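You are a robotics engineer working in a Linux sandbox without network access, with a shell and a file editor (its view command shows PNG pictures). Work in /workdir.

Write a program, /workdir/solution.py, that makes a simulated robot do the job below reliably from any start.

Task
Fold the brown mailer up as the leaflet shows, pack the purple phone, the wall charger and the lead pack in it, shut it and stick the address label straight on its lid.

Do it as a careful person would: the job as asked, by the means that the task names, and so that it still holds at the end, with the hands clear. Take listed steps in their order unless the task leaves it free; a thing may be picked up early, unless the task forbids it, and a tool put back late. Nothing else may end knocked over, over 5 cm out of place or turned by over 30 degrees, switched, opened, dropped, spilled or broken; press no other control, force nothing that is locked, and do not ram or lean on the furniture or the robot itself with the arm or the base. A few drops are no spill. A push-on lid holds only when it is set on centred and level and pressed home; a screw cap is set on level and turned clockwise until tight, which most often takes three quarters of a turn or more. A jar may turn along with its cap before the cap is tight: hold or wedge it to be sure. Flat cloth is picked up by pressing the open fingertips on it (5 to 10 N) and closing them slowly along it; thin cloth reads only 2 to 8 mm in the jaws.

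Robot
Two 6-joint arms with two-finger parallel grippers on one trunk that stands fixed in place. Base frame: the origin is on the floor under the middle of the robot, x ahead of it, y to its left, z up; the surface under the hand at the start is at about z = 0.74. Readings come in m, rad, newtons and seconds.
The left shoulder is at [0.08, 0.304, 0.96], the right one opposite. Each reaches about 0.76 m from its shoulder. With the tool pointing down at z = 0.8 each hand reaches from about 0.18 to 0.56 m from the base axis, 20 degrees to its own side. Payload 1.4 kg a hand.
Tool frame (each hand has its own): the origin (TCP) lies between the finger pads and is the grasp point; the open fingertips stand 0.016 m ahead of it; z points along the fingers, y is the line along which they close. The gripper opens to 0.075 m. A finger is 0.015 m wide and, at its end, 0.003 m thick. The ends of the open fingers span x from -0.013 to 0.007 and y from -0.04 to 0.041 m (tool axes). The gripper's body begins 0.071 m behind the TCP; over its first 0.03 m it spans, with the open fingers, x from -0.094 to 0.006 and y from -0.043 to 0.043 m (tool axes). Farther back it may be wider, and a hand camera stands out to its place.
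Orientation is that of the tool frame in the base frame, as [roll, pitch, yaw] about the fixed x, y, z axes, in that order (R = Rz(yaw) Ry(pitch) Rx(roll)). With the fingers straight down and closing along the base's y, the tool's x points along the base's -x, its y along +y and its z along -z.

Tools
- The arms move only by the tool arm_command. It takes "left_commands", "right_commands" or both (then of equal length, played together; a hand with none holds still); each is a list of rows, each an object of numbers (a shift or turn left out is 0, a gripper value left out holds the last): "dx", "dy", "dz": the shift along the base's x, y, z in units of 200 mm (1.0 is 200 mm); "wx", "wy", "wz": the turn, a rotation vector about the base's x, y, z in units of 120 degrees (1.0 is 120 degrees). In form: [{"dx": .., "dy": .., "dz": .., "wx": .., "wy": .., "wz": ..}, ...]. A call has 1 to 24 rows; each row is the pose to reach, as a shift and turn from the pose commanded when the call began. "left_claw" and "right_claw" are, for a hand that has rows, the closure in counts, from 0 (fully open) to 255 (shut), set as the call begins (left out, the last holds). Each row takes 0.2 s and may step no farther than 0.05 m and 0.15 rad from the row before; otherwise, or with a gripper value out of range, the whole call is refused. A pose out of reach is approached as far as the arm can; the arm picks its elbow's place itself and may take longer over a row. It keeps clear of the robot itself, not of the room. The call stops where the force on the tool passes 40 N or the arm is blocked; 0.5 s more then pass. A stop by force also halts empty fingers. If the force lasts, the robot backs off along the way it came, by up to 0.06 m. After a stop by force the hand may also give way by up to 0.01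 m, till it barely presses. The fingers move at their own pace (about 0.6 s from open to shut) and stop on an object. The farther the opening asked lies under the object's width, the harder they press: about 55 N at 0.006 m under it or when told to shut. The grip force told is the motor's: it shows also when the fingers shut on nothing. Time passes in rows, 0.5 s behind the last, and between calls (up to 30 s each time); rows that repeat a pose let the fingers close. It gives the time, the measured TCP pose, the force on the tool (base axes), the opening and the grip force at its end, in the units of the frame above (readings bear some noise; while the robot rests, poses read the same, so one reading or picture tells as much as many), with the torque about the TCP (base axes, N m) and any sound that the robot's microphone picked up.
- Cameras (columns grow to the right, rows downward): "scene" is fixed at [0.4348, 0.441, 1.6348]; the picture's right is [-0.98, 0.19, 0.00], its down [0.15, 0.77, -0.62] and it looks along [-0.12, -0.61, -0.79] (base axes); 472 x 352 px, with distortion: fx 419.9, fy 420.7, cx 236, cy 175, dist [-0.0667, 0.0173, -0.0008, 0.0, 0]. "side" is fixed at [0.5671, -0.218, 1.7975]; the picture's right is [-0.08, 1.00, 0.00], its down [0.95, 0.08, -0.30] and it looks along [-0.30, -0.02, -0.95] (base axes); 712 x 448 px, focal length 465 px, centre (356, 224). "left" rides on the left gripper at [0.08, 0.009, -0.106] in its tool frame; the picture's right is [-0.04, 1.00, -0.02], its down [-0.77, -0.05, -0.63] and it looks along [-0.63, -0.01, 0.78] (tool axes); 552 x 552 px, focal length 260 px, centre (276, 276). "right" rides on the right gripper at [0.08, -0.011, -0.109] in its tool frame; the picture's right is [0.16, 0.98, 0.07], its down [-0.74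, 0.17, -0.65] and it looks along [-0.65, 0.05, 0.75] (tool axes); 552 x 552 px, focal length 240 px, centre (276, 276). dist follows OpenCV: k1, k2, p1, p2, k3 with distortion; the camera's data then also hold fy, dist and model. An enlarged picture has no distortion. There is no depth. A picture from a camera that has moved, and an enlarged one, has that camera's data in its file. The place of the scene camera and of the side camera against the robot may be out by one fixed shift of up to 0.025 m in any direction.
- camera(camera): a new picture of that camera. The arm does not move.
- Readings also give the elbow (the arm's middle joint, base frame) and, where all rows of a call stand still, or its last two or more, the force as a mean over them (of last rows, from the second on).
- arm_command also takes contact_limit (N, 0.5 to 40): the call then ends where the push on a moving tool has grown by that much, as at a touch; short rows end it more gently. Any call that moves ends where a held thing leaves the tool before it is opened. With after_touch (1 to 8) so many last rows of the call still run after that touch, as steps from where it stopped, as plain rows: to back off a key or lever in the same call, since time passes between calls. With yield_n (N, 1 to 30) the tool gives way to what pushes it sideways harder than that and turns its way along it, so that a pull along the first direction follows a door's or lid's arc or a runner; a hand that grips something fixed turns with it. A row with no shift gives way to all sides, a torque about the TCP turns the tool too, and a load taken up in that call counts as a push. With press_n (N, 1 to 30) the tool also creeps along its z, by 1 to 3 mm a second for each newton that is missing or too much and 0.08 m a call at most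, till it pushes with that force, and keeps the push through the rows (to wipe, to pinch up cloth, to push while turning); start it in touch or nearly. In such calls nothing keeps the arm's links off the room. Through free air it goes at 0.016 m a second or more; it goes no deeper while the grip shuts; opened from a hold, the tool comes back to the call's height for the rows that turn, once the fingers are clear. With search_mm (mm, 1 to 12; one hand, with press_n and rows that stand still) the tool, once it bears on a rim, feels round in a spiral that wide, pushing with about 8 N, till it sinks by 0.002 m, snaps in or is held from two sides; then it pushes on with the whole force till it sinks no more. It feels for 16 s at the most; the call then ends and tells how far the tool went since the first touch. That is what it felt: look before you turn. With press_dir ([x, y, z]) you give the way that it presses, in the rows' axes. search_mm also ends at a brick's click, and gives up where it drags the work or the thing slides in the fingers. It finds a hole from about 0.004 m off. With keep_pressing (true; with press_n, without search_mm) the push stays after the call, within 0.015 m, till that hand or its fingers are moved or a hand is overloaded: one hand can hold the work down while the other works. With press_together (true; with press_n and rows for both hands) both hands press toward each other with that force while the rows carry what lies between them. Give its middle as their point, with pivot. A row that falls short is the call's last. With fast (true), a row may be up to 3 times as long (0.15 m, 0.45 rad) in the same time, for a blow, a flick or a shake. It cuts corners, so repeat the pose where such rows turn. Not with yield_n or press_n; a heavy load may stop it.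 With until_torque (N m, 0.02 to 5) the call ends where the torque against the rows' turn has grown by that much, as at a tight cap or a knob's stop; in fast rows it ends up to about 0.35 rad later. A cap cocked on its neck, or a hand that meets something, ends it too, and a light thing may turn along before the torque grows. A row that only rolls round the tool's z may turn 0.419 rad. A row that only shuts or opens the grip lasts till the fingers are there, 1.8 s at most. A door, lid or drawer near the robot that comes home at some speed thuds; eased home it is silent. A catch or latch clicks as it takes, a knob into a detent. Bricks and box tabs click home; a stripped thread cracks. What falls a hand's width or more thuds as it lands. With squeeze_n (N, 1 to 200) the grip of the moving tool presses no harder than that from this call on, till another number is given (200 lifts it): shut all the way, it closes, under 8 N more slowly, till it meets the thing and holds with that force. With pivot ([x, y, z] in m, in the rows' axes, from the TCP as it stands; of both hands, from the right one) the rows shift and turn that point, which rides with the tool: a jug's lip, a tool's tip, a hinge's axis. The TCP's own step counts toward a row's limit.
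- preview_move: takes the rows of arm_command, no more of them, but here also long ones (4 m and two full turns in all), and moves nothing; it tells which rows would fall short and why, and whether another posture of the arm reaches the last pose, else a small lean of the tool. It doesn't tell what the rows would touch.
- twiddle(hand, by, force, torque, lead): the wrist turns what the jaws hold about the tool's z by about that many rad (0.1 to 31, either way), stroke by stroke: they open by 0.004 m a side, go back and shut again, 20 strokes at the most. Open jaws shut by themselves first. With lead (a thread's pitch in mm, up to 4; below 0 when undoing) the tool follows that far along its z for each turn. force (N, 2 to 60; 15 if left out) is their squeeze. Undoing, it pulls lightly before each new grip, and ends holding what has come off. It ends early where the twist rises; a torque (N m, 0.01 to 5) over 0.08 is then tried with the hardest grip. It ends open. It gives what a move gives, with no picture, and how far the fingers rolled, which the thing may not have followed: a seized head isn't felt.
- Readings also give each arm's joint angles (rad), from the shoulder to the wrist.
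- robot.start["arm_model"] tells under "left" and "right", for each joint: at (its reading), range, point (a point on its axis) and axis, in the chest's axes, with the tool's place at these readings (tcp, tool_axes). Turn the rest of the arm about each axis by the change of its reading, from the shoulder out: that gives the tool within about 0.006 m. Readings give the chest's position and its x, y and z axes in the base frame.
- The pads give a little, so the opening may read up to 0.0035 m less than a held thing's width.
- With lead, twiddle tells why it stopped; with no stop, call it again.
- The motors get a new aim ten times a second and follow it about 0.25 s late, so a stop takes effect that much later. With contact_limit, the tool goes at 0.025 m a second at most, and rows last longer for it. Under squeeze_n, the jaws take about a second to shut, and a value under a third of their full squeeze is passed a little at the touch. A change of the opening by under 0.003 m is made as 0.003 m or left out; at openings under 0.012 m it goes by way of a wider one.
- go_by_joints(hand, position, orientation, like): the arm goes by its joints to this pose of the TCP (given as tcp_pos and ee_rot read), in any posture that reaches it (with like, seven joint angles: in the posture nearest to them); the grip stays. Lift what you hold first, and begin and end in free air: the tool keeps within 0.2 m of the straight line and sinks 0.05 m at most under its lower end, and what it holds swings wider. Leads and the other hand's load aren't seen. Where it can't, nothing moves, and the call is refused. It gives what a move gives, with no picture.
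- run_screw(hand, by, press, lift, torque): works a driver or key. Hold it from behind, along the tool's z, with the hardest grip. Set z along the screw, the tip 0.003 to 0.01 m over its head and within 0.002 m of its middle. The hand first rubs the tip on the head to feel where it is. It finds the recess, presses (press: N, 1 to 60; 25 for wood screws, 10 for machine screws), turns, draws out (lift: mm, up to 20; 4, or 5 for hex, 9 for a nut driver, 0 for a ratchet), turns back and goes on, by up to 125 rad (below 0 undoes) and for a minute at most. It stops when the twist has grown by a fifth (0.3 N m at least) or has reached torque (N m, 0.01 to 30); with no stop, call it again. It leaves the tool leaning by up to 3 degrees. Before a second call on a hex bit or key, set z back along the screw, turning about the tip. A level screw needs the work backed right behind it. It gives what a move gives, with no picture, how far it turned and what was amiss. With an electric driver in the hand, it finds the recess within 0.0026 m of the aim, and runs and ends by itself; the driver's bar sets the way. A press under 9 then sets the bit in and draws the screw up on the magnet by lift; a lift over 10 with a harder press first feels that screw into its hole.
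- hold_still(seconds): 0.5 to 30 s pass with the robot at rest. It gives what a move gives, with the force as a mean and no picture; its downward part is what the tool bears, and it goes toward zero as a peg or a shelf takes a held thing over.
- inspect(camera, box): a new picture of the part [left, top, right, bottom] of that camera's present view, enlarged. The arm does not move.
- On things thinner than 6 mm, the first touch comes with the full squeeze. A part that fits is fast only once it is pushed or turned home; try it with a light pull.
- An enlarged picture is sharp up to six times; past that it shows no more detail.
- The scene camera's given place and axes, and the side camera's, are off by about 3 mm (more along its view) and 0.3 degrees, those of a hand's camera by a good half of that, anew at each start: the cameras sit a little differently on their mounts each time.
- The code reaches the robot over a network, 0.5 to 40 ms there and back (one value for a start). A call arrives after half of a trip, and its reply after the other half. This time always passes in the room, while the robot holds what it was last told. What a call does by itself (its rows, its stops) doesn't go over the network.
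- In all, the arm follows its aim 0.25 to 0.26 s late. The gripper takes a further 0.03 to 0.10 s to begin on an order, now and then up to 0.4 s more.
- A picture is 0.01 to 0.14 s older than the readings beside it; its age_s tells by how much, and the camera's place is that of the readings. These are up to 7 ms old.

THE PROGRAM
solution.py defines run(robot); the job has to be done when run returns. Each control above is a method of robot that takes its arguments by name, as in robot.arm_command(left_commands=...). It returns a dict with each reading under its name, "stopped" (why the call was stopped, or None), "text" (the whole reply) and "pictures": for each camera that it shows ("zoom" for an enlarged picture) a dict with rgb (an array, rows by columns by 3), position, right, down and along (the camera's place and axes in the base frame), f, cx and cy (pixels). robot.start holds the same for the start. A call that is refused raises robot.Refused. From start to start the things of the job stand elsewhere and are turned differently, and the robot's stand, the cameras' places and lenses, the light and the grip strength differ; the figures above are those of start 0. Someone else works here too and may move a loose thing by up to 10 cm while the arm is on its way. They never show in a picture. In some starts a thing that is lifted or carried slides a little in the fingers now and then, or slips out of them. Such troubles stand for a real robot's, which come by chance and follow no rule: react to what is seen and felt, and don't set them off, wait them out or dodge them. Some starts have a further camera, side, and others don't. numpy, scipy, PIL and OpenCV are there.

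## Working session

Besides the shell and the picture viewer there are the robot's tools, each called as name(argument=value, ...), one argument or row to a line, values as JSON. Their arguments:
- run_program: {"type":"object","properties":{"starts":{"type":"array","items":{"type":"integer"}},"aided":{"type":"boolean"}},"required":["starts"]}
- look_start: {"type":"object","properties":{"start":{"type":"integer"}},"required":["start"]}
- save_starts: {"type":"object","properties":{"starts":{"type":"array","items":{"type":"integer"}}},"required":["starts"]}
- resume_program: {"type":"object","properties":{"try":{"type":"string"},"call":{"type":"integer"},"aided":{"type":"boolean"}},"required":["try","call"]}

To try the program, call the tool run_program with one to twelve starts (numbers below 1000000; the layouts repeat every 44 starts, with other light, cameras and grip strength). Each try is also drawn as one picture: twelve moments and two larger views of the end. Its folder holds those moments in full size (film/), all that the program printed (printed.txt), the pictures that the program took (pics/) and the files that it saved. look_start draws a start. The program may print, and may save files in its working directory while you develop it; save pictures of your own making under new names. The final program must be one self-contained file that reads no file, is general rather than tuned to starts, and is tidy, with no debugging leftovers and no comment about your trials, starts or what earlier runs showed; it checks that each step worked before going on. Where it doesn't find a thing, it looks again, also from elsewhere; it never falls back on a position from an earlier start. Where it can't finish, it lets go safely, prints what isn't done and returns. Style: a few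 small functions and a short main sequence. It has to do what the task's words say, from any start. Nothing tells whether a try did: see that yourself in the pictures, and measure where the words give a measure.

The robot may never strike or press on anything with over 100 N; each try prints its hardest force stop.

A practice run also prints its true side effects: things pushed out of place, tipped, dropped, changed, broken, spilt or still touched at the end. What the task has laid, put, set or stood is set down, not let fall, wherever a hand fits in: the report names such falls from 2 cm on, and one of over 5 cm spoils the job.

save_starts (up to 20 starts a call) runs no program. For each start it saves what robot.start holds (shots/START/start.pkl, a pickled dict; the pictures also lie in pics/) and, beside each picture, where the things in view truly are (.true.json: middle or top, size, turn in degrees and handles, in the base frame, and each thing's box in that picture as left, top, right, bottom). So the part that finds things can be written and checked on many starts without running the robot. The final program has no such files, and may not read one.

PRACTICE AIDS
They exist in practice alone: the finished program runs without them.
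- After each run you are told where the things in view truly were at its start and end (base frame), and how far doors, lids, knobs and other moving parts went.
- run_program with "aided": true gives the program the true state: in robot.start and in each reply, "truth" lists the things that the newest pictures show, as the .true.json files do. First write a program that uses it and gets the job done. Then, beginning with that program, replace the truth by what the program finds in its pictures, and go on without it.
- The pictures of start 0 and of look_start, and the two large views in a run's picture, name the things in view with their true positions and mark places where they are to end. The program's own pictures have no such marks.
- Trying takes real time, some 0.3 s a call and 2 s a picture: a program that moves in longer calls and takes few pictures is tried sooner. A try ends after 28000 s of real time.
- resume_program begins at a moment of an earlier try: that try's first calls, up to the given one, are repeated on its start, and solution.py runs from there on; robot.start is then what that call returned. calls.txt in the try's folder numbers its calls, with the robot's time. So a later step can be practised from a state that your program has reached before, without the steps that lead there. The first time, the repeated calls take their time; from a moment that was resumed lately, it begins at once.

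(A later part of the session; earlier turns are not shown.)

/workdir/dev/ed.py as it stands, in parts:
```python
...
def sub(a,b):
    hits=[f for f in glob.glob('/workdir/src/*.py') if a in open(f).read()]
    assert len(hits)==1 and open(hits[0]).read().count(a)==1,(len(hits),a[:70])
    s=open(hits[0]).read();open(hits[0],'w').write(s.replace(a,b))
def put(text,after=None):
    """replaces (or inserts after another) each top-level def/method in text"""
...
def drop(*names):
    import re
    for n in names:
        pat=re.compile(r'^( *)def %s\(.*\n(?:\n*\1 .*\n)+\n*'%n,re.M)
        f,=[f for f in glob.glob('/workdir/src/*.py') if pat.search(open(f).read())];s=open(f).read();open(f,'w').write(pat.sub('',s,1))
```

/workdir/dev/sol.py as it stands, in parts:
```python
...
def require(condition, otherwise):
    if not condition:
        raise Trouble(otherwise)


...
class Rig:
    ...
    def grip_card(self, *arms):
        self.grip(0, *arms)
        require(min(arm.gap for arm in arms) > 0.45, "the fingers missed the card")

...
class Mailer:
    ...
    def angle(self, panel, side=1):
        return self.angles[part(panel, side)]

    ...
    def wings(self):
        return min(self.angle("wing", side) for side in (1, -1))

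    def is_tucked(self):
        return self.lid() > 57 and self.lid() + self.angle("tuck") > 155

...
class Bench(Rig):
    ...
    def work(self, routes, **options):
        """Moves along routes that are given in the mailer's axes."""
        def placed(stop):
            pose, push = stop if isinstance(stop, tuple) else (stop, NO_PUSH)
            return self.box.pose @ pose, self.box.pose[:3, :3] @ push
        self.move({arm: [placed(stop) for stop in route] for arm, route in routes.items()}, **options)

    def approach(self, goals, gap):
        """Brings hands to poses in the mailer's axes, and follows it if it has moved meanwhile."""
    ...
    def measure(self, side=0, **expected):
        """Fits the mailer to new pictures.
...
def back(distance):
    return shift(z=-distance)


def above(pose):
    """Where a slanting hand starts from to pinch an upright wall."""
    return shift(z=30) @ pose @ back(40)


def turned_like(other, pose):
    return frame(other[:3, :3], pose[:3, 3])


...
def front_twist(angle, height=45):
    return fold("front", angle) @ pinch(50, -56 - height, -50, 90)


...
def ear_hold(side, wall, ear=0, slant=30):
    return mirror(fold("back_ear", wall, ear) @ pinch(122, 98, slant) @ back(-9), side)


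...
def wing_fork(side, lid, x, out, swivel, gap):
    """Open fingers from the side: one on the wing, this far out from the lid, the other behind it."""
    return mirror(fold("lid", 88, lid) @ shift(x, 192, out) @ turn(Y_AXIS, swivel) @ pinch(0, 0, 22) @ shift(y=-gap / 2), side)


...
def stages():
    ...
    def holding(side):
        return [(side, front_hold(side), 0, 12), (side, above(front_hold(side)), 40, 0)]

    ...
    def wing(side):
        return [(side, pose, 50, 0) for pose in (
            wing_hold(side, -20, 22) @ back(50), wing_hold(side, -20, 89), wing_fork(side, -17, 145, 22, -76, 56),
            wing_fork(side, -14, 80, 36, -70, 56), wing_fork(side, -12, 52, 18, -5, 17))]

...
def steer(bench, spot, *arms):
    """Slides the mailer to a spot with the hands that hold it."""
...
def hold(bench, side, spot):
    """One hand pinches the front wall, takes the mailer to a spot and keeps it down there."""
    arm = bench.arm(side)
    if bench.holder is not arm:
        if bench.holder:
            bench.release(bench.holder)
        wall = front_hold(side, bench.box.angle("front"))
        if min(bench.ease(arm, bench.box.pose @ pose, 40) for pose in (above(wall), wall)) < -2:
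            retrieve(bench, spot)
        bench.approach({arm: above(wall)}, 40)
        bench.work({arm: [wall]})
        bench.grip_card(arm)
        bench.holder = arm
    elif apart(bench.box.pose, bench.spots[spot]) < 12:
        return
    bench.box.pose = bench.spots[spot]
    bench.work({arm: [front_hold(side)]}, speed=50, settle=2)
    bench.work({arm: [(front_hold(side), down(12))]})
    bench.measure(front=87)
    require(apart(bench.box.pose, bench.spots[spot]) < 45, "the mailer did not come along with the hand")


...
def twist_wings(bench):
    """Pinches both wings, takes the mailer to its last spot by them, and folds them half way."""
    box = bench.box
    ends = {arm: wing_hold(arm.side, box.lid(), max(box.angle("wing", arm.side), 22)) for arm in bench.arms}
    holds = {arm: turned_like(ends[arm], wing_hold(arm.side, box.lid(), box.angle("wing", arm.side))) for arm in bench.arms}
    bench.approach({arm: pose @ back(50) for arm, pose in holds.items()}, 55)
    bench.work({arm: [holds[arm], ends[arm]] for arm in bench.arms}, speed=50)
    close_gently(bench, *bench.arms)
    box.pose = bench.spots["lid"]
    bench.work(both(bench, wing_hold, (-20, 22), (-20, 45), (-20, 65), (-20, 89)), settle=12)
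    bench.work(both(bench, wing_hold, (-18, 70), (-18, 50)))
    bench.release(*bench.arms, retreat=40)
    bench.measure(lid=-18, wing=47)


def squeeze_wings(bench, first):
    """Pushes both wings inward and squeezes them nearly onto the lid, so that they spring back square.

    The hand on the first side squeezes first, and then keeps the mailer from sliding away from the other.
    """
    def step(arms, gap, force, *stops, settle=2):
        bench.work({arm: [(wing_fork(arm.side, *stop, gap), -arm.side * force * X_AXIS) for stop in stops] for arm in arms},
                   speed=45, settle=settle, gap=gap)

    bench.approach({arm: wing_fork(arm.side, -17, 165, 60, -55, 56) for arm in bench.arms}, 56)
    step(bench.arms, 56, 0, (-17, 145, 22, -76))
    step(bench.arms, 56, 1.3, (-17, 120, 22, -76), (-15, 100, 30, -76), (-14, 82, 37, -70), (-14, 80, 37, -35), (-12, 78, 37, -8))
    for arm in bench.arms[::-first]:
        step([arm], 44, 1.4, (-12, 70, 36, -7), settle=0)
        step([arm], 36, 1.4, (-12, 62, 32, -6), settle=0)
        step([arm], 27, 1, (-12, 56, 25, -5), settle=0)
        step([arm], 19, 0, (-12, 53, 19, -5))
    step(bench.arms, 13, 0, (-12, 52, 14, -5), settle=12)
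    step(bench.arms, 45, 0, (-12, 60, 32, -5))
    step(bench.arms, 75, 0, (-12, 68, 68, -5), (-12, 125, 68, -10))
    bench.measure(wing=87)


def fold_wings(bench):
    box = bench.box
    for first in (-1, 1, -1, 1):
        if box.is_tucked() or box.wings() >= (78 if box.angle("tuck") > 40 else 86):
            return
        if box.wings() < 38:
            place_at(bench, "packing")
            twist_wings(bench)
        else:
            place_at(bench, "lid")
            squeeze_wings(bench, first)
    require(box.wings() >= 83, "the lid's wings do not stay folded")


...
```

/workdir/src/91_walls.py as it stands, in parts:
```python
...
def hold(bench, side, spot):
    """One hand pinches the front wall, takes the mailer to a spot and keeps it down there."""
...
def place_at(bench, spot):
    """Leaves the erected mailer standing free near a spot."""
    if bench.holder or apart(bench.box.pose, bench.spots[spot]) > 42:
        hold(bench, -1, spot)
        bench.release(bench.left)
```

```bash
cd /workdir && ./sum | cut -c1-200
```

```text
## 124_start440: prep#58 F450 B500 F589 B589 F676 B676 F763 B763 JOBS#850 
T raise_front_wall 295 the charger could not be put aside
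T raise_front_wall 375 stopped in row 1 (right hand): the force on the tool passed its limit at 40 N
T fold_left_side 575 the left side wall does not stay rolled in
T fold_left_side 661 the left side wall does not stay rolled in
GAVE UP folding the mailer
END t1174 phone 331 -165 6 5 | pack 282 -31 7 34 | charg -27 -1 9 150 t180 | label 393 -333 74 -41 | 85 75 -2 0 -1 87 2 84 -2 0 1 51 1 27 1 85
## 124_start450: prep#58 F220 B270 L371 F444 B444 L444 F499 B499 L499 R546 JOBS#708 
T fold_right_side 433 stopped in row 2 (left hand): the force on the tool passed its limit at 40 N
T fold_right_side 488 stopped in row 4 (left hand): the force on the tool passed its limit at 40 N
T pack 599 left hand (row 23: the arm would meet the robot's body; short by 0.014 m and 0.035 rad)
T pack 619 left hand (row 13: the arm would meet the robot's body; short by 0.01 m and 0.052 rad)
GAVE UP packing it
END t994 phone -3 2 8 90 | pack -3 2 24 1 | charg -315 -84 7 23 | label 312 -13 74 7 | 89 89 -12 0 90 90 90 90 -1 1 90 90 89 90 91 90
## 124_start453: prep#58 F233 B288 L388 R466 pack#535 reopen_lid#535 W659 T681 tuck_in#704 press_lid#715 lab905 JOBS#905 
T stick_label 758 the label stayed on the feeder
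NEAR 765 let_go/put_back5 4
NEAR 769 achieve/let_go4 4
NEAR 770 achieve/let_go4 2
T stick_label 819 the label stayed on the feeder
NEAR 826 let_go/put_back5 3
END t1232 phone 5 -10 9 92 | pack -3 -10 24 180 | charg -10 -9 40 -178 | label 32 -1 61 4 | 89 91 91 89 90 90 90 90 94 94 90 90 87 90 93 90
## 124_start459: prep#58 F183 B233 L328 R410 pack#481 reopen_lid#481 reopen_lid#617 W669 T708 tuck_in#731 press_lid#742 lab791 JOBS#791 
T fold_wings 605 the lid's wings do not stay folded
END t1080 phone -7 -3 8 86 | pack -9 -3 24 -3 | charg 1 -4 40 -5 | label 29 -1 61 0 | 89 91 91 89 90 90 90 90 97 90 90 90 87 88 92 92
## 124_start461: prep#58 F422 B467 L562 R643 pack#727 reopen_lid#727 reopen_lid#849 W877 T899 tuck_in#922 press_lid#933 lab984 JOBS#984 
T raise_front_wall 171 stopped in row 1 (right hand): the force on the tool passed its limit at 46 N
T raise_front_wall 254 stopped in row 1 (right hand): the force on the tool passed its limit at 51 N
NEAR 521 hold_back/take_back_3 8
NEAR 526 hold_back/take_back_4 6
T fold_wings 835 the lid's wings do not stay folded
END t1429 phone 6 -14 8 -91 | pack 3 -14 24 179 | charg -4 -13 40 179 | label 28 1 61 1 | 89 91 91 89 90 90 90 90 89 100 90 90 88 89 91 90
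## 124_start462: prep#58 F199 B254 L338 R411 pack#475 reopen_lid#475 reopen_lid#579 W623 T645 tuck_in#668 press_lid#679 lab730 JOBS#730 
T fold_wings 567 the lid's wings do not stay folded
END t1017 phone -1 -16 8 -92 | pack -0 -14 24 -2 | charg -9 -14 40 179 | label 29 -2 61 1 | 89 91 91 89 90 90 90 90 90 98 90 90 87 83 93 96
## 124_start468: prep#58 F228 B278 L370 R441 pack#504 reopen_lid#504 W608 T630 tuck_in#653 press_lid#664 lab714 JOBS#714 
END t1020 phone 8 -7 9 -87 | pack 10 -9 24 4 | charg 16 -5 40 3 | label 27 -2 61 1 | 89 91 91 89 90 90 90 90 88 89 90 90 87 88 93 91
## 124_start469: prep#58 F243 B298 L387 JOBS#500 
T raise_front_wall 169 stopped in row 1 (right hand): the force on the tool passed its limit at 40 N
T fold_right_side 448 stopped in row 2 (left hand): the force on the tool passed its limit at 40 N
the mailer was lost from sight
the mailer was lost from sight
GAVE UP folding the mailer
END t774 phone -297 356 -49 143 | pack 81 -115 -48 172 | charg -422 217 -48 -127 | label 253 50 19 -45 | 89 88 -14 0 88 90 87 90 -1 1 50 90 58 87 47 9
## 124_start470: prep#58 F195 B240 F368 B368 L412 F473 B473 L473 F535 B535 L535 F597 B597 L597 F659 B659 L659 JOBS#721 
T fold_left_side 358 the left side wall did not click in
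NEAR 362 achieve/let_go4 -2
NEAR 363 achieve/let_go4 -2
NEAR 437 raise_sid/fold_ear7 4
NEAR 460 raise_sid/lift_side_6 -4
T fold_right_side 459 right hand (row 1: the arm would meet the robot's body; short by 0.011 m and 0.052 rad)
While letting go: right hand (row 1: the arm would meet the robot's body; short by 0.013 m and 0.017 rad)
T fold_right_side 524 right hand (row 24: the arm would meet the robot's body; short by 0.01 m and 0.035 rad)
While letting go: right hand (row 1: the arm would meet the robot's body; short by 0.01 m and 0.017 rad)
GAVE UP folding the mailer
END t1023 phone -303 44 6 -70 | pack -311 -49 7 22 | charg -241 -168 7 -104 | label 340 75 74 43 | 91 88 -12 -1 87 90 85 90 -1 -1 -0 90 0 94 0 86
## 124_start476: prep#58 F199 B254 L344 R421 pack#499 reopen_lid#499 W623 T645 tuck_in#668 press_lid#679 lab729 JOBS#729 
END t985 phone -8 -21 9 87 | pack -7 -20 24 178 | charg 1 -20 40 -4 | label 31 -1 61 -5 | 89 91 91 89 90 90 90 90 97 92 90 90 88 88 92 92
## 124_start477: prep#58 F234 B279 F370 B370 F426 B426 F481 B481 F537 B537 JOBS#593 
T raise_front_wall 93 left hand (row 1: the arm can't take that pose from this posture; short by 0.0 m and 0.07 rad)
T fold_left_side 358 the left side wall does not stay rolled in
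NEAR 412 hold_back/take_back_3 2
NEAR 417 hold_back/take_back_4 -11
T fold_left_side 418 the fingers missed the card
NEAR 422 achieve/let_go4 -10
NEAR 423 achieve/let_go4 -10
NEAR 467 hold_back/take_back_3 2
NEAR 472 hold_back/take_back_4 -11
T fold_left_side 473 the fingers missed the card
NEAR 535 achieve/let_go4 2
NEAR 591 achieve/let_go4 4
GAVE UP folding the mailer
END t802 phone -262 261 6 155 | pack -341 99 7 64 | charg 190 -138 7 -176 | label 340 73 74 -50 | 82 77 2 0 -1 85 -4 83 0 -4 0 52 1 37 1 67
## 124_start482: prep#58 F232 F264 B318 F436 B436 F477 B477 L562 R641 pack#810 reopen_lid#810 reopen_lid#931 reopen_lid#1113 reopen_lid#1295 reopen_lid#1477 reopen_lid#1659 JOBS#1841 
T raise_back_wall 254 the fingers missed the card
T fold_left_side 426 the left side wall did not click in
T fold_left_side 465 stopped in row 1 (right hand): the force on the tool passed its limit at 40 N
  ! heard: thud
NEAR 700 relocate/rake17 1
NEAR 705 relocate/rake17 7
  ! the right forearm leant on something, up to 9 N
  ! the left forearm leant on something, up to 6 N
T fold_wings 919 the lid's wings do not stay folded
T fold_wings 1101 the lid's wings do not stay folded
GAVE UP shutting it
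END t2456 phone 5 -1 8 93 | pack -3 -6 24 -177 | charg 19 7 40 3 | label 313 9 74 -30 | 90 91 2 -1 90 90 90 90 48 49 90 90 87 90 92 90
```

```bash
cd /workdir && ./last 462 490 570 124 | cut -c1-190 | head -75
```

```text
#490 twist_wing9 [378 1 -93] L=-21 rw=86 lw=92 |l g1/59 f0 1 -1 p-84 48 136|r g1/59 f-1 1 -2 p82 56 137
#491 twist_wing10 [379 -1 -92] rw=47 lw=53 |l g1/59 f0 0 -1 p-108 53 134|r g1/58 f0 0 0 p101 59 135
#492 twist_wing11 |l g1/59 f0 0 0 p-108 53 133|r g1/59 f2 -2 2 p100 58 134
#493 twist_wing11 [387 -4 -88] L=-12 lw=49 |l g30/0 f-1 0 0 p-107 52 134|r g30/0 f0 0 0 p100 42 134
#494 twist_wing11 |l g30/0 f-1 -1 1 p-130 32 159|r g30/0 f-1 0 -1 p125 22 161
#498 twist_wing12 LOOK53 [387 -4 -88] : e-2 -1 -1 lt+7 li-6 q0.78 ~
#504 squeeze_wi9 LOOK54 [387 -4 -88] : e-1 -0 -1 lt+7 li-6 q0.76 ~
#505 squeeze_wi10 |l g56/0 f0 1 -1 p-170 69 137|r g56/0 f0 0 0 p172 61 136
#506 squeeze_wi11 [389 -5 -88] L=-16 rw=100 lw=102 |l g56/0 f1 0 -1 p-80 64 138|r g56/0 f-1 0 0 p82 61 137
#507 squeeze_wi13 rw=111 |r g44/0 f0 0 0 p72 57 138
#508 squeeze_wi14 [397 21 -92] L=-12 rw=95 lw=58 |r g36/0 f0 0 1 p84 54 140
#509 squeeze_wi15 [398 29 -89] rw=84 |r g27/0 f0 0 0 p90 53 138
#510 squeeze_wi16 [398 29 -88] |r g19/0 f-1 1 0 p90 53 139
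#511 squeeze_wi13 [398 30 -88] L=-8 |l g44/0 f0 0 1 p-35 49 139
#512 squeeze_wi14 [394 32 -86] rw=72 |l g36/0 f0 0 0 p-24 52 139
#513 squeeze_wi15 [394 32 -87] |l g27/0 f1 0 -1 p-21 57 139
#514 squeeze_wi16 [394 31 -87] rw=75 |l g19/0 f1 0 -1 p-20 61 139
#515 squeeze_wi17 [393 30 -88] |l g13/0 f1 0 -1 p-20 65 139|r g13/0 f-1 0 0 p90 61 138
#516 squeeze_wi18 [381 36 -93] rw=59 |l g45/0 f0 0 0 p-27 68 131|r g45/0 f-1 0 -1 p99 79 135
#517 squeeze_wi19 |l g75/0 f1 0 -1 p-95 45 141|r g75/0 f0 0 0 p168 57 139
#521 squeeze_wi20 LOOK55 [381 36 -93] : e-1 -0 -1 lt+6 li-6 q0.79 ~
#528 squeeze_wi9 LOOK56 [381 36 -93] : e-1 1 -1 lt+7 li-6 q0.78 ~
#529 squeeze_wi10 |l g56/0 f0 1 -1 p-171 69 138|r g56/0 f0 1 -1 p172 64 138
#531 squeeze_wi11 [379 37 -92] L=-16 rw=101 lw=105 |l g56/0 f1 0 0 p-78 69 138|r g56/0 f-1 0 -1 p83 64 138
#532 squeeze_wi13 lw=116 |l g44/0 f0 0 1 p-68 62 136
#533 squeeze_wi14 [381 36 -94] L=-13 rw=105 lw=124 |l g36/0 f1 0 0 p-66 61 138
#534 squeeze_wi15 [388 19 -88] rw=59 |l g27/1 f0 0 1 p-68 62 138
#535 squeeze_wi16 [387 13 -88] lw=129 |l g19/0 f0 1 0 p-72 66 137
#536 squeeze_wi13 [384 15 -91] |r g44/0 f0 0 0 p52 54 140
#537 squeeze_wi14 [383 16 -92] lw=126 |r g36/0 f1 0 0 p42 57 141
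#538 squeeze_wi15 [381 16 -94] lw=123 |r g27/0 f0 0 0 p36 61 138
#539 squeeze_wi16 [378 14 -98] lw=106 |r g19/1 f0 0 -1 p27 70 138
#540 squeeze_wi17 [376 9 -97] lw=93 |l g13/0 f1 0 0 p-86 67 137|r g13/0 f0 0 0 p22 72 136
#541 squeeze_wi18 lw=82 |l g45/0 f1 0 0 p-94 65 137|r g45/0 f-1 0 0 p31 70 132
#542 squeeze_wi19 lw=78 |l g75/0 f0 0 0 p-161 37 140|r g75/0 f-1 0 0 p100 55 141
#546 squeeze_wi20 LOOK57 [376 9 -97] : e-0 0 -1 lt+7 q0.80 ~li90
#553 squeeze_wi9 LOOK58 [376 9 -97] : e-1 1 -1 lt+7 li-6 q0.80 ~
#554 squeeze_wi10 |l g56/0 f0 1 -1 p-170 69 138|r g56/0 f0 1 -1 p173 63 137
#556 squeeze_wi11 [376 10 -97] rw=100 lw=108 |l g56/0 f1 -1 0 p-78 66 138|r g56/0 f-2 0 -1 p84 64 138
#557 squeeze_wi13 rw=111 |r g44/0 f0 0 0 p73 59 140
#558 squeeze_wi14 [380 18 -97] lw=117 |r g36/0 f-1 0 -1 p74 58 139
#559 squeeze_wi15 [386 38 -100] rw=96 |r g27/0 f0 0 0 p85 59 139
#560 squeeze_wi16 [388 46 -100] rw=77 lw=78 |r g19/0 f0 0 0 p92 61 137
#561 squeeze_wi13 L=-8 rw=73 |l g44/0 f-1 0 1 p-32 51 139
#562 squeeze_wi14 rw=70 |l g36/0 f-1 0 1 p-23 52 140
#563 squeeze_wi15 [386 46 -100] rw=66 |l g27/0 f0 0 0 p-20 57 139
#564 squeeze_wi16 [385 46 -100] |l g19/0 f0 0 -1 p-20 60 140
#565 squeeze_wi17 [383 45 -99] |l g13/0 f0 0 -1 p-19 65 139|r g13/0 f0 0 0 p90 67 136
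#566 squeeze_wi18 [370 54 -107] rw=62 |l g45/0 f1 0 -1 p-33 73 137|r g45/0 f0 0 0 p92 93 136
#567 squeeze_wi19 |l g75/0 f1 0 -1 p-97 43 141|r g75/0 f-1 0 0 p163 85 142
```

```bash
cd /workdir && ./py - <<'E'
from ed import *
put('''def squeeze_wing(bench, side):
    """Pushes a wing inward and squeezes it nearly onto the lid, so that it springs back square."""
    def step(gap, force, *stops, settle=0):
        bench.work({arm: [(wing_fork(side, *stop, gap), -side * force * X_AXIS) for stop in stops]},
                   speed=45, settle=settle, gap=gap)

    arm = bench.arm(side)
    hold(bench, -side, "lid")
    bench.approach({arm: wing_fork(side, -17, 165, 60, -55, 56)}, 56)
    step(56, 0, (-17, 145, 22, -76), settle=2)
    step(56, 1.3, (-17, 120, 22, -76), (-15, 100, 30, -76), (-14, 82, 37, -70), (-14, 80, 37, -35), (-12, 78, 37, -8), settle=2)
    for gap, force, *stop in ((44, 1.4, 70, 36, -7), (36, 1.4, 62, 32, -6), (27, 1, 56, 25, -5), (19, 0, 53, 19, -5)):
        step(gap, force, (-12, *stop))
    step(13, 0, (-12, 52, 14, -5), settle=12)
    step(45, 0, (-12, 60, 32, -5), settle=2)
    step(75, 0, (-12, 68, 68, -5), (-12, 125, 68, -10), settle=2)
    bench.measure(side, wing=87)
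''','squeeze_wings')
drop('squeeze_wings')
put('''def fold_wings(bench):
    box = bench.box
    if box.is_tucked() or box.angle("tuck") > 40 and box.wings() >= 78:
        return
    if box.wings() < 38:
        place_at(bench, "packing")
        twist_wings(bench)
    for side in (-1, -1, 1, 1):
        if box.angle("wing", side) < 86:
            squeeze_wing(bench, side)
    require(box.wings() >= 83, "the lid's wings do not stay folded")
''')
sub('''    bench.measure(lid=-18, wing=47)
''','''    bench.measure(lid=-18, wing=47)
    require(box.wings() >= 38, "the lid's wings are not creased")
''')
sub('''wing_fork(side, -12, 52, 18, -5, 17))]''','''wing_fork(side, -12, 52, 18, -5, 17))] + holding(side)''')
E
./build; sed -n 128,300p src/91_walls.py
```

```text
def take_back_ear(bench, side):
    arm, wall = bench.arm(side), bench.box.angle("back")
    ear = turned_like(ear_hold(side, wall + 6, 0, 34), ear_hold(side, wall, bench.box.angle("back_ear", side), 34))
    bench.approach({arm: above(ear)}, 50)
    bench.work({arm: [ear]})
    bench.grip_card(arm)


def raise_back_wall(bench):
    left = bench.left
    if bench.box.angle("back") >= 72 or bench.box.angle("back_ear", -1) > 45:
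        return
    if bench.box.angle("back") < 35:
        lift_back_wall(bench)
    else:
        take_back_ear(bench, -1)
        steer(bench, "back crease", left)
    bench.work({left: [(ear_hold(-1, *stop), down(8)) for stop in ((110, -5), (135, -18), (153, -30))]}, settle=18)
    bench.work({left: [(ear_hold(-1, 135, -20), down(7)), (ear_hold(-1, 110, -15), down(4)), ear_hold(-1, 86, -12)]})
    bench.measure(-1, back=85, back_ear=-12, wing=-10)
    steer(bench, "back crease", left)
    bench.release(left)
    bench.measure()
    require(bench.box.angle("back") >= 72, "the back wall does not stand")


# ---------------------------------------------------------------- ears and side walls

# The fingers' gap, place, lean and force downward, step by step.
ROLLING = [(50, (72, 2, 46), 0, 2), (50, (73, 5, 31), 0, 2.5), (35, (78, 5, 28), -3, 1.5), (27, (81, 5, 26), -5, 1),
           (17, (86, 2, 26), -5, 0)]
ROCKING = [(11, (88, 2, 27), -3, 0), (6.6, (89, 2, 28), -1, 0), (6.6, (89, 2, 28), -7, 2.5),
           (12.4, (89, 2, 28), -13, 2.5), (17, (88, 2, 27), -3, 1)]


def fold_ear(bench, side, panel):
    arm = bench.arm(side)
    there, away = ear_sweep(side, 1 if panel == "back_ear" else -1)
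    for _ in range(3):
        if bench.box.angle(panel, side) >= 73:
            return
        bench.go(arm, bench.box.pose @ there[0], 1)
        bench.work({arm: there}, settle=18)
        bench.work({arm: away})
        bench.measure(side, **{panel: 85})
    require(bench.box.angle(panel, side) >= 73, f"a {arm.name} ear does not stay in")


def lean_lid_back(bench):
    """Gets the lid's wings out of the side wall's way."""
    if bench.box.angle("back") + bench.box.angle("lid") > 80:
        bench.go(bench.right, bench.box.pose @ lid_push(30), 1)
        bench.work({bench.right: [lid_push(angle) for angle in (0, -20, -38)]}, settle=8)
        bench.work({bench.right: [lid_push(10)]})
        bench.measure(lid=-17)


def lift_side_flap(bench, side, pivot):
    """Tilts the mailer to get the fingers under its side flap, stands that up and bends its upper half inward."""
    arm, holder = bench.arm(side), bench.holder
    held = inv(bench.box.pose) @ holder.goal
    bench.go(arm, bench.box.pose @ flap_entry(side)[0], 1)
    bench.work({holder: [turn(Y_AXIS, -7.5 * side, (-pivot * side, 0, 0)) @ held]})
    bench.work({arm: flap_entry(side)})
    bench.work({holder: [(fold("front", -5) @ held, down(12))]})
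    bench.work({arm: [under_flap(side, 28, 9, 5, 52), under_flap(side, 50, 7, 5, 35)]})
    bench.work({arm: [under_flap(side, 68, 6, 2, 28, 66), under_flap(side, 88, 8, 2, 25, 66)]}, speed=120, gap=66)
    bench.work({holder: [(fold("front", 4) @ held, down(12))],
                arm: [(under_flap(side, 90, *stop, 66), down(force))
                      for force, stop in enumerate([(14, 2, 22), (28, 1, 15), (38, 0, 8)])]})
    bench.work({holder: [(fold("front", 1) @ held, down(7))]})
    bench.measure(side, outer=(90, 0), top=(50, 0), inner=(20, 0))


def catch_side_wall(bench, side):
    """Stands up a side wall that has sprung open after it was rolled."""
    def behind(angle, off=0):
        return roller(side, apply(fold("outer", angle), (140, -5, -off)), np.clip(105 - angle, 20, 55), -56)

    arm, start = bench.arm(side), bench.box.angle("outer", side)
    bench.go(arm, bench.box.pose @ shift(30 * side, 0, 35) @ behind(start, 14), 56)
    bench.work({arm: [behind(start, 14)]})
    bench.work({arm: [(behind(angle), -2 * side * X_AXIS) for angle in np.linspace(start, 90, 5)]}, speed=40)
    bench.measure(side, outer=(88, start))


def raise_side_wall(bench, side, pivot):
    name = bench.arm(side).name
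    hold(bench, -side, name + " ears")
    if side > 0:
        lean_lid_back(bench)
    fold_ear(bench, side, "back_ear")
    fold_ear(bench, side, "front_ear")
    hold(bench, -side, name + " flap")
    if bench.box.roll(side) > 75:
        catch_side_wall(bench, side)
    else:
        lift_side_flap(bench, side, pivot)
    require(bench.box.angle("outer", side) > 70, f"the {name} side wall did not come up")


def hold_back_wall_upright(bench):
    """If the back wall leans out, its ear is in the left inner wall's way; if it leans in, its corner is."""
    right, twist = bench.right, 89.5
    steer(bench, "left roll", *bench.arms)
    bench.release(right)
    take_back_ear(bench, 1)
    for _ in range(4):
        upright = turned_like(ear_hold(1, twist, 0, 34), ear_hold(1, 87, 0, 34))
        bench.work({right: [(upright, down(5))]}, speed=30, settle=3)
        bench.measure(back=87)
        if 84.5 < bench.box.angle("back") < 89:
            break
        twist += np.clip(0.7 * (87 - bench.box.angle("back")), -5, 5)


def roll_in(bench, side, stops):
    """Brings the inner wall down to the outer one, nips both and rocks them, which sinks the tabs into their slots."""
    arm = bench.arm(side)
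    for gap, point, lean, force in stops + ROCKING:
        bench.work({arm: [(roller(side, point, lean, 0, 41), down(force))]}, speed=30, settle=3, gap=gap)
    bench.release(arm, retreat=0)
    bench.work({arm: [roller(side, (88, 0, 90), 0)]})
    bench.measure(side, outer=(90, 50), top=(90, 50), inner=(90, 55))
    require(bench.box.angle("outer", side) > 80, f"the {arm.name} side wall does not stay rolled in")


def rock_again(bench, side):
    """For a side wall that is rolled, but whose tabs stand beside their slots."""
    hold(bench, -side, bench.arm(side).name + " flap")
    bench.go(bench.arm(side), bench.box.pose @ roller(side, (88, 0, 90), 0), 30)
    roll_in(bench, side, [(30, (88, 2, 28), 0, 0)])


def click_in(bench, side):
    """Presses on the rolled wall till its tabs click into the base."""
    arm = bench.arm(side)
    for y, force in ((-10, 8), (0, 11), (-25, 11), (-10, 13)):
        if bench.clicks < 2:
            bench.go(arm, bench.box.pose @ wall_press(side, y, 90), 1)
            bench.work({arm: [wall_press(side, y, 70)]}, settle=3)
            bench.work({arm: [(wall_press(side, y, 64), down(force))]}, speed=20, settle=2)
            bench.work({arm: [wall_press(side, y, 90)]})
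    require(bench.clicks, f"the {arm.name} side wall did not click in")
    bench.box.latched.append(side)
    bench.clicks = 0


def fold_left_side(bench):
    if -1 in bench.box.latched:
        return
    if bench.box.is_rolled(-1):
        rock_again(bench, -1)
    else:
        raise_side_wall(bench, -1, 219)
        hold_back_wall_upright(bench)
        roll_in(bench, -1, ROLLING)
    click_in(bench, -1)
    bench.release(bench.right)


def fold_right_side(bench):
    if 1 in bench.box.latched:
        return
    if bench.box.is_rolled(1):
        rock_again(bench, 1)
    else:
        raise_side_wall(bench, 1, 92)
        roll_in(bench, 1, ROLLING)
    click_in(bench, 1)
    bench.stand_by(bench.right)
```

```bash
cd /workdir && ./last 477 312 372 124 | cut -c1-170 | head -50
```

```text
#312 fold_ear9 LOOK39 [384 -1 -85] : e-1 1 -0 rt-4 lt+5 li-8 q0.70 ~
#314 lift_side_5 [382 -7 -85 t7] |r g2/50 f-1 -1 1 p59 -58 43
#315 lift_side_6 [382 -6 -85 t7] |l g0/39 f-2 -1 2 p-203 -4 -9
#316 lift_side_7 [372 -13 -86] lo=7 lt=4 li=4 |r g2/50 f-9 4 -22 p53 -61 42
#317 lift_side_8 [372 -12 -86] lo=46 lt=7 li=7 |l g0/38 f-3 -3 2 p-164 10 88
#318 lift_side_9 lfe=89 lbe=87 lo=84 |l g66/0 f1 1 -1 p-127 6 93
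#319 lift_side_10 [373 -8 -86] F=92 lbe=97 lo=90 lt=52 li=19 |r g2/50 f-4 1 -15 p56 -54 42|l g66/1 f-1 0 -2 p-85 5 74
#320 lift_side_13 |r g2/50 f-4 2 -11 p55 -55 44
#324 lift_side_14 LOOK40 [373 -8 -86] : e1 -0 0 lfe-5 q0.84 ~ri4
#325 hold_back_4 |r g2/50 f-2 1 -2 p55 -55 45
#326 hold_back_4 F=83 |r g29/0 f0 0 0 p55 -53 45
#327 hold_back_4 lbe=94 |r g29/0 f1 -1 1 p91 -51 74
#332 take_back_3 LOOK41 [373 -8 -86] : e-0 0 0 q0.88 ~ri4
#333 take_back_4 li=22 |r g49/0 f1 0 2 p113 71 34
#334 take_back_5 [373 -8 -85] rw=-8 |r g32/50 f0 0 0 p114 68 34
#335 hold_back_8 [366 -6 -89] li=26 |r g32/50 f0 0 -4 p115 72 31
#339 hold_back_9 LOOK42 [366 -6 -89] : e-0 0 -0 q0.84 ~L15
#340 hold_back_8 lbe=89 lo=87 lt=58 |r g32/50 f0 0 -5 p116 56 33
#344 hold_back_9 LOOK43 [366 -6 -89] : e0 0 -1 lbe+6 q0.83 ~B86
#345 roll_in4 lfe=110 lbe=95 lo=91 li=50 |l g50/0 f0 2 -5 p-65 7 52
#346 roll_in4 B=86 lfe=105 lbe=104 lt=30 li=91 |l g50/1 f0 0 -4 p-65 11 39
#347 roll_in4 [364 -7 -88] lfe=89 lbe=89 lt=62 li=86 |l g35/0 f0 1 -2 p-76 7 28
#348 roll_in4 lt=67 li=91 |l g27/0 f0 1 -1 p-80 8 26
#349 roll_in4 [363 -8 -88] lt=69 li=101 |l g17/0 f0 0 0 p-86 8 26
#350 roll_in4 [363 -9 -88] lt=65 li=110 |l g11/1 f0 0 0 p-87 8 27
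#351 roll_in4 [364 -8 -88] li=116 |l g6/3 f-1 -2 2 p-88 8 28
#352 roll_in4 [363 -8 -88] |l g8/10 f-1 -1 0 p-89 8 27
#353 roll_in4 |l g13/5 f-1 -1 1 p-90 5 24
#354 roll_in4 [364 -7 -88] li=112 |l g17/0 f-1 -1 2 p-88 2 20
#355 roll_in5 lt=62 |l g17/0 f0 0 0 p-87 2 20
#356 roll_in5 lt=59 li=105 |l g31/0 f0 -1 1 p-87 2 20
#357 roll_in5 |l g31/0 f0 0 0 p-86 2 20
#358 roll_in6 [362 -8 -87] lfe=86 lbe=84 lo=51 lt=37 li=67 |l g31/0 f0 0 0 p-88 10 90
#362 roll_in7 LOOK44 [362 -8 -87] : e0 0 -1 lbe+10 lt+7 li-8 q0.84 ~
TROUBLE in fold_left_side 358 Trouble: the left side wall does not stay rolled in
#363 let_go4 |l g31/0 f0 1 -1 p-88 9 89
#364 let_go4 [361 -8 -87] |l g45/0 f0 0 1 p-89 11 89
#365 let_go4 [361 -9 -87] |l g45/0 f0 1 -1 p-88 -18 130
#366 let_go4 [359 -11 -84] rw=-3 |r g32/50 f1 0 1 p114 56 35
#367 let_go4 [358 -11 -83] |r g46/0 f0 0 0 p116 56 35
#368 let_go4 [358 -11 -84] |r g46/0 f0 -1 1 p156 52 61
#369 let_go4 go B=82 |l g20/0 f0 0 0 p-268 -39 280
```

```bash
cd /workdir && cat > dev/rolls.py <<'E'
import sys,glob,re
# compact view of every roll_in in the logs: lt/li after each call
for d in sorted(sum((glob.glob(f'/workdir/runs/{r}_start*') for r in sys.argv[1].split(',')),[])):
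    v={};out=[];cur=None;last=''
    for l in open(d+'/log.txt'):
        if not l.startswith('#'):
            if l.startswith('TROUBLE') and out and ('side wall' in l or 'force' in l):out[-1]+=' !!'+l.split(':')[-1][-22:].strip()
            continue
        if 'LOOK' in l:continue
        prev=dict(v)
        for k,x in re.findall(r' (\w+)=(-?\d+)',l.split('|')[0]):v[k]=int(x)
        m=re.search(r'(roll_in4|click_in)',l.split()[1])
        w=m and m.group(1)
        if w=='roll_in4':
            s=re.search(r'\|([lr])',l).group(1)
            if last!=w:out.append(f"{d[-3:]} {l.split()[0]} {s} F{prev.get('F')} B{prev.get('B')} e{prev.get(s+'fe')},{prev.get(s+'be')} {prev.get(s+'t')}/{prev.get(s+'i')}:");n=0
            n+=1
            if n in(1,2,3,5,7,9,10):out[-1]+=f" {v.get(s+'t')}/{v.get(s+'i')}"+(f"(e{v.get(s+'fe')},{v.get(s+'be')})" if n==1 else '')
        last=w
    for o in out:
        if len(sys.argv)<3 or re.search(sys.argv[2],o):print(o)
E
./py dev/rolls.py 120,124 " l F"
```

```text
229 #343 l F89 B69 e88,90 56/22: 90/31(e88,90) 100/37 103/42 89/78 78/102 87/93 87/93
234 #311 l F86 B68 e88,90 54/22: 92/26(e88,90) 100/37 100/42 78/91 74/106 88/93 88/93
399 #364 l F87 B69 e88,90 56/25: 96/25(e88,90) 96/40 103/43 88/78 74/105 87/93 87/93
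401 #508 l F89 B69 e88,90 51/30: 88/30(e88,90) 96/39 103/39 78/94 73/105 86/94 86/94
404 #328 l F88 B69 e89,90 55/18: 95/24(e89,90) 100/34 104/41 87/81 72/108 86/94 86/94
406 #383 l F88 B69 e89,90 53/17: 98/17(e89,90) 98/34 103/42 86/83 80/99 87/93 87/93
408 #384 l F89 B68 e90,90 51/21: 91/26(e90,90) 99/37 103/41 90/77 74/105 86/94 86/94
414 #431 l F89 B68 e88,90 51/25: 90/29(e88,90) 100/35 103/41 78/91 84/96 87/93 87/93
421 #555 l F88 B69 e90,90 52/24: 93/26(e90,90) 99/37 103/43 79/90 75/107 84/96 84/96
427 #411 l F88 B69 e90,90 56/21: 92/27(e90,90) 100/36 104/42 79/91 76/105 86/95 86/95
440 #561 l F87 B67 e88,89 50/27: 88/31(e88,89) 96/40 40/101 0/147 2/147
440 #569 l F87 B67 e88,89 2/147: 55/124(e88,89) 52/127 52/121 !!es not stay rolled in
440 #648 l F87 B82 e88,88 28/83: 31/96(e88,88) 31/108 39/108 47/122 54/125 54/125 51/121 !!es not stay rolled in
440 #734 l F87 B82 e88,86 27/83: 31/96(e88,89) 31/106 39/110 47/122 50/127 55/127 48/119 !!es not stay rolled in
440 #821 l F87 B79 e88,88 27/83: 31/95(e88,88) 31/108 38/111 47/122 54/126 54/126 50/122 !!es not stay rolled in
450 #342 l F88 B71 e88,90 59/16: 100/20(e88,90) 100/34 104/43 83/87 75/108 82/99 82/99
453 #361 l F89 B69 e90,90 54/27: 88/33(e90,90) 97/38 102/43 83/86 74/108 75/105 80/99
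459 #305 l F89 B70 e90,90 56/24: 91/28(e90,90) 100/36 104/42 86/82 76/106 87/93 87/93
461 #533 l F88 B69 e90,90 54/22: 90/31(e90,90) 101/36 104/42 82/88 74/106 87/93 87/93
462 #317 l F87 B69 e90,89 60/22: 91/30(e90,89) 100/36 103/42 78/91 84/96 82/96 82/96
468 #344 l F88 B70 e90,89 56/24: 90/31(e90,89) 99/38 102/43 86/84 78/102 86/94 86/94
469 #366 l F87 B69 e88,89 55/28: 91/31(e88,89) 100/38 100/44 86/82 82/97 87/93 87/93
470 #322 l F88 B70 e88,89 53/21: 97/21(e88,89) 97/36 103/41 74/105 77/105 85/96 85/96 !!wall did not click in
470 #395 l F85 B89 e88,89 85/96: 85/96(e88,89) 85/96 85/96 88/93
476 #322 l F89 B69 e89,90 51/24: 89/30(e89,90) 99/37 103/42 91/76 84/95 88/95 88/95
477 #345 l F83 B69 e89,89 58/26: 58/50(e110,95) 30/91 62/86 69/101 65/116 65/116 65/112 !!es not stay rolled in
482 #390 l F89 B69 e90,90 52/23: 91/29(e90,90) 98/40 98/46 85/83 74/104 74/108 74/105 !!wall did not click in
482 #463 l F86 B84 e90,90 74/105: 74/105(e90,90) 74/105 74/108 !!now the measured one
482 #536 l F86 B84 e88,87 51/59: 56/71(e88,87) 60/82 68/82 80/92 74/104 81/99 81/96
```

```bash
cd /workdir && sed -n 1,57p src/91_walls.py; ./show lift_back_wall; ./last 477 205 234 124 | cut -c1-150
```

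```text
# ---------------------------------------------------------------- front and back wall

def lift_front_edge(bench, tilt):
    """Wedges the front wall between the fingertips, crease to edge, and rolls it up off the table."""
    arm = bench.right
    bench.stand_by(bench.left)
    bench.approach({arm: edge_grip(40)}, 75)
    start = bench.box.angle("front")
    bench.work({arm: [edge_grip(8, tilt)]})
    bench.work({arm: [edge_grip(2, tilt), (edge_grip(0, tilt), down(15))]}, speed=20)
    first, last = (64, 60.7) if start < 4 else [58 * cos(start)] * 2
    for gap in sorted({64, first}, reverse=True):
        bench.grip(gap, arm)
    bench.work({arm: [(edge_grip(-1, tilt + 3), down(15))]}, speed=25, settle=0)
    bench.work({arm: [(edge_grip(-1, a), down(15)) for a in (9, 20, 30, 43)]}, speed=40, settle=14, gap=last)
    bench.grip(75, arm)
    bench.work({arm: [(edge_grip(-1, 30), down(8)), (edge_grip(-1, 15), down(8)), edge_grip(2), edge_grip(40)]})
    bench.measure(front=start + 15)


def crease_front_wall(bench):
    """Pushes the lifted wall upright while the left hand pins the base, then folds it far over, for it springs back."""
    left, arm = bench.arms
    bench.approach({arm: edge_grip(65), left: dab(-1, -55, 0, 50)}, 70)
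    start = bench.box.angle("front")
    bench.grip(1, left)
    bench.work({left: [dab(-1, -55, 0, 10), (dab(-1, -55, 0, 3), down(9))]}, speed=50)
    bench.work({arm: [shift(z=40) @ edge_push(start, 70, 12), edge_push(start, 70, 12)]})
    bench.work({arm: [(edge_push(angle, 70), 2 * Y_AXIS) for angle in np.linspace(start, 85, 6)]}, speed=30)
    for gap in (50, 30, 14, 0):
        bench.work({arm: [shift(z=4) @ edge_push(88, gap)]}, settle=0, gap=gap)
    bench.work({left: [dab(-1, -55, 0, 10), dab(-1, -75, 0, 70)]})
    bench.stand_by(left)
    bench.measure(front=90)
    require(bench.box.angle("front") > 60, "the front wall did not come up")
    steer(bench, "front crease", arm)
    bench.work({arm: [(front_twist(a), down(7)) for a in (105, 125, 145)]})
    flattened = shift(z=-3) @ turned_like(front_twist(145), front_twist(163))
    bench.work({arm: [(flattened, down(9))]}, settle=2, gap=7)
    bench.move({arm: [(arm.goal, arm.force * UP)]}, settle=16)
    bench.work({arm: [(front_twist(145), down(6))]})
    bench.grip(0, arm)
    bench.work({arm: [(front_twist(125), down(4)), (front_twist(110), down(4)), front_twist(90)]})
    bench.release(arm)
    bench.measure(front=86)


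def raise_front_wall(bench):
    for tilt in (-1.2, -1.2, -2, -0.6, -1.6, -0.2, -2.7, -1.2, -1.2):
        if bench.box.angle("front") < 28:
            bring_blank(bench)
            lift_front_edge(bench, tilt)
    require(bench.box.angle("front") > 20, "the front wall could not be lifted")
    if bench.box.angle("front") < 70:
        crease_front_wall(bench)
    require(bench.box.angle("front") >= 70, "the front wall does not stand")

def lift_back_wall(bench):
    """Tips the blank up by its front wall, so that the left hand can take the back wall by its ear."""
    left, right = bench.arms
    hold(bench, 1, "back lift")
    held = inv(bench.box.pose) @ right.goal
    ear = tipped(13) @ ear_hold(-1, 0, 20, -8)
    bench.go(left, bench.box.pose @ ear @ back(60), 60)
    bench.work({right: [tipped(4) @ held, tipped(13) @ held]})
    bench.work({left: [ear]})
    bench.grip_card(left)
    stops = ((10, 30, 25, 5), (5, 60, 18, 22), (0, 90, 0, 30))
    bench.work({right: [tipped(stop[0]) @ held for stop in stops],
                left: [(tipped(stop[0]) @ ear_hold(-1, *stop[1:]), down(4)) for stop in stops]}, speed=70)
    bench.measure(back=(88, 0))
    require(bench.box.angle("back") > 60, "the back wall did not come up")
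    steer(bench, "back crease", left, right)
    bench.release(right)
    bench.stand_by(right)

#206 crease_fro3 LOOK26 [415 7 -89] : e0 -0 -0 q0.81 ~
#207 crease_fro5 |l g0/38 f0 0 0 p-55 1 51
#208 crease_fro6 |l g0/38 f0 1 -7 p-58 -4 1
#209 crease_fro7 |r g70/0 f-1 0 -1 p51 -83 14
#210 crease_fro8 F=88 |r g70/0 f0 1 1 p48 -23 40
#211 crease_fro10 [417 7 -88] F=76 |r g50/0 f2 1 3 p49 -48 37
#212 crease_fro10 |r g30/0 f1 1 1 p51 -56 38
#213 crease_fro10 |r g14/0 f1 1 3 p50 -64 37
#214 crease_fro10 [414 6 -89] F=89 |r g2/50 f2 -1 4 p50 -57 38
#215 crease_fro11 [415 7 -89] |l g0/38 f1 0 -2 p-76 2 68
#220 crease_fro13 LOOK27 [415 7 -89] : e0 0 -1 q0.83 ~
#221 steer5 [388 0 -94] |r g2/50 f2 -1 2 p50 -56 38
#225 steer8 LOOK28 [388 0 -94] : e0 1 -0 q0.84 ~
#226 crease_fro16 [401 1 -95] F=142 rfe=-3 lfe=-3 |r g2/50 f0 -2 -6 p50 -22 23
#227 crease_fro18 [422 0 -93] |r g6/0 f1 -1 -7 p50 -41 6
#228 crease_fro19 [424 1 -93] F=139 |r g6/0 f1 -1 -5 p50 -41 9
#229 crease_fro20 [420 0 -93] F=136 |r g7/0 f1 -1 -4 p53 -46 9
#230 crease_fro21 [419 -1 -93] F=141 rfe=-6 lfe=-6 |r g1/34 f1 -1 -3 p52 -44 7
#231 crease_fro22 [384 4 -94 t8] F=83 rfe=-1 lfe=-1 |r g1/34 f0 1 0 p55 -56 17
#232 crease_fro23 [385 4 -94 t8] |r g1/35 f0 0 0 p54 -56 16
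#233 crease_fro23 [384 4 -94] |r g30/0 f1 0 1 p54 -57 42
#234 crease_fro23 [384 3 -94] |r g30/0 f0 0 -1 p86 -53 79
```

```bash
cd /workdir && for d in runs/120_* runs/124_*; do awk -v d=${d: -3} '/crease_fro1[6-9]|crease_fro2/{ if(match($0,/\[[0-9]+/))x=x" "substr($0,RSTART+1,RLENGTH-1); if(match($0,/ F=[0-9]+/))f=f" "substr($0,RSTART+3,RLENGTH-3); if($0~/LOOK/&&match($0,/ F[-+][0-9]+/))f=f" err"substr($0,RSTART+2,RLENGTH-2)} END{print d,"x",x,"| F",f}' $d/log.txt; done
```

```text
229 x  389 377 378 377 377 | F  143 146 87
234 x  384 383 370 371 371 371 | F  143 146 86
399 x  357 357 339 340 338 338 | F  142 145 86
401 x  309 309 308 295 295 295 | F  144 147 145 87
404 x  398 396 385 387 386 386 | F  143 147 88
406 x  329 329 329 310 313 311 311 | F  142 146 144 86
408 x  333 313 312 311 311 | F  142 146 86
414 x  293 290 290 273 275 273 273 | F  142 146 87
421 x  352 352 334 334 334 334 | F  142 146 86
427 x  288 287 273 275 274 274 | F  143 147 88
440 x  391 371 372 370 370 | F  142 146 142 85
450 x  337 337 320 321 319 319 | F  143 147 87
453 x  344 346 345 322 323 322 322 | F  142 145 141 84
459 x  369 352 354 353 353 | F  143 146 87
461 x  288 299 296 296 269 269 268 268 | F  143 148 152 143 85
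462 x  397 379 378 378 378 | F  142 146 85
468 x  420 406 407 404 404 | F  144 147 88
469 x  409 408 390 391 389 389 | F  143 146 87
470 x  313 295 296 294 294 | F  142 146 86
476 x  368 368 347 348 348 348 | F  142 146 143 85
477 x  401 422 424 420 419 384 385 384 384 384 | F  142 139 136 141 83
482 x  368 350 350 350 350 | F  143 147 144 86
```

```bash
cd /workdir && ./py - <<'E'
from ed import *
sub('''def crease_front_wall(bench):
    """Pushes the lifted wall upright while the left hand pins the base, then folds it far over, for it springs back."""
''','''def stand_front_wall(bench):
    """Pushes the lifted wall upright while the left hand pins the base, and keeps hold of it."""
''')
sub('''"the front wall did not come up")
    steer(bench, "front crease", arm)
''','''"the front wall did not come up")


def crease_front_wall(bench):
    """Folds the wall that the right hand holds far over, for it springs back."""
    arm = bench.right
    steer(bench, "front crease", arm)
''')
sub('''    if bench.box.angle("front") < 70:
        crease_front_wall(bench)
''','''    if bench.box.angle("front") < 70:
        stand_front_wall(bench)
        crease_front_wall(bench)
    if bench.box.angle("front") < 85 and bench.box.angle("back") < 35:
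        take_card(bench, bench.right, front_twist(bench.box.angle("front")))
        crease_front_wall(bench)
''')
put('''def take_card(bench, arm, pose, gap=40):
    """Pinches an upright panel from above."""
    bench.approach({arm: above(pose)}, gap)
    bench.work({arm: [pose]})
    bench.grip_card(arm)
''','raise_front_wall')
sub('''        bench.approach({arm: above(wall)}, 40)
        bench.work({arm: [wall]})
        bench.grip_card(arm)
''','''        take_card(bench, arm, wall)
''')
sub('''    arm, wall = bench.arm(side), bench.box.angle("back")
    ear = turned_like(ear_hold(side, wall + 6, 0, 34), ear_hold(side, wall, bench.box.angle("back_ear", side), 34))
    bench.approach({arm: above(ear)}, 50)
    bench.work({arm: [ear]})
    bench.grip_card(arm)
''','''    wall = bench.box.angle("back")
    ear = turned_like(ear_hold(side, wall + 6, 0, 34), ear_hold(side, wall, bench.box.angle("back_ear", side), 34))
    take_card(bench, bench.arm(side), ear, 50)
''')
E
./build; grep -n "charg\|TROUBLE" runs/124_start440/log.txt | cut -c1-150 | head -40; grep "slide_alo" runs/124_start440/log.txt | grep LOOK | cut -c1-90
```

```text
8:#66 ITEM8 charg 0.83 e10 -1 -2
18:#86 ITEM10 charg 0.45 e10 0 -2
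28:#101 ITEM14 charg 0.74 e7 1 -3
39:#129 moved wall charger 360 -31 745
47:#144 moved wall charger 392 15 745
53:#156 ITEM21 charg 0.32 e5 1 -3
54:#156 ITEM22 charg 0.00 e72 78 30
57:#162 ITEM26 charg 0.68 e9 2 -3
65:#173 ITEM30 charg 0.67 e8 4 -1
66:#179 ITEM31 charg 0.29 e9 4 -1
67:#179 ITEM32 charg 0.03 e-140 31 -43
70:#185 ITEM36 charg 0.67 e9 2 -1
78:#196 ITEM40 charg 0.61 e10 3 4
79:#202 ITEM41 charg 0.33 e7 2 -2
80:#202 ITEM42 charg 0.23 e-144 0 -59
83:#208 ITEM46 charg 0.61 e9 4 -11
84:#214 ITEM47 charg 0.36 e6 5 -20
94:#227 ITEM51 charg 0.61 e10 5 6
95:#233 ITEM52 charg 0.21 e27 -5 63
96:#233 ITEM53 charg 0.33 e-127 -22 -45
99:#239 ITEM57 charg 0.61 e10 5 6
107:#250 ITEM61 charg 0.60 e9 2 3
108:#256 ITEM62 charg 0.25 e9 2 3
109:#256 ITEM63 charg 0.37 e-105 -19 -51
112:#262 ITEM67 charg 0.61 e9 2 3
123:#276 ITEM71 charg 0.61 e9 1 0
124:#282 ITEM72 charg 0.31 e9 3 0
125:#282 ITEM73 charg 0.36 e-97 -4 -3
128:#288 ITEM77 charg 0.62 e9 1 0
136:#299 ITEM81 charg 0.46 e726 -184 -26
137:TROUBLE in raise_front_wall 295 Trouble: the charger could not be put aside
147:#317 ITEM87 charg 0.46 e726 -184 -26
179:TROUBLE in raise_front_wall 375 Trouble: stopped in row 1 (right hand): the force on the tool passed its limit at 40 N (the readings are from afte
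189:#395 ITEM99 charg 0.49 e9 2 -2
190:#395 ITEM100 charg 0.50 e741 -60 -32
213:#437 moved wall charger 478 80 745
216:#442 moved wall charger 494 78 746
222:#447 moved wall charger 473 83 752
225:#449 moved wall charger 472 82 745
233:#462 moved wall charger 481 82 745
#127 bring_bla/slide_alon20 LOOK17 [256 -146 -99] : e1 -0 -1  q0.84 ~
#135 bring_bla/slide_alon28 LOOK18 [361 -47 -94] : e1 -1 -1  q0.80 ~
#142 bring_bla/slide_alon20 LOOK19 [361 -47 -94] : e1 -1 -1  q0.79 ~
#150 bring_bla/slide_alon28 LOOK20 [393 -1 -90] : e2 -0 -1  q0.85 ~
```

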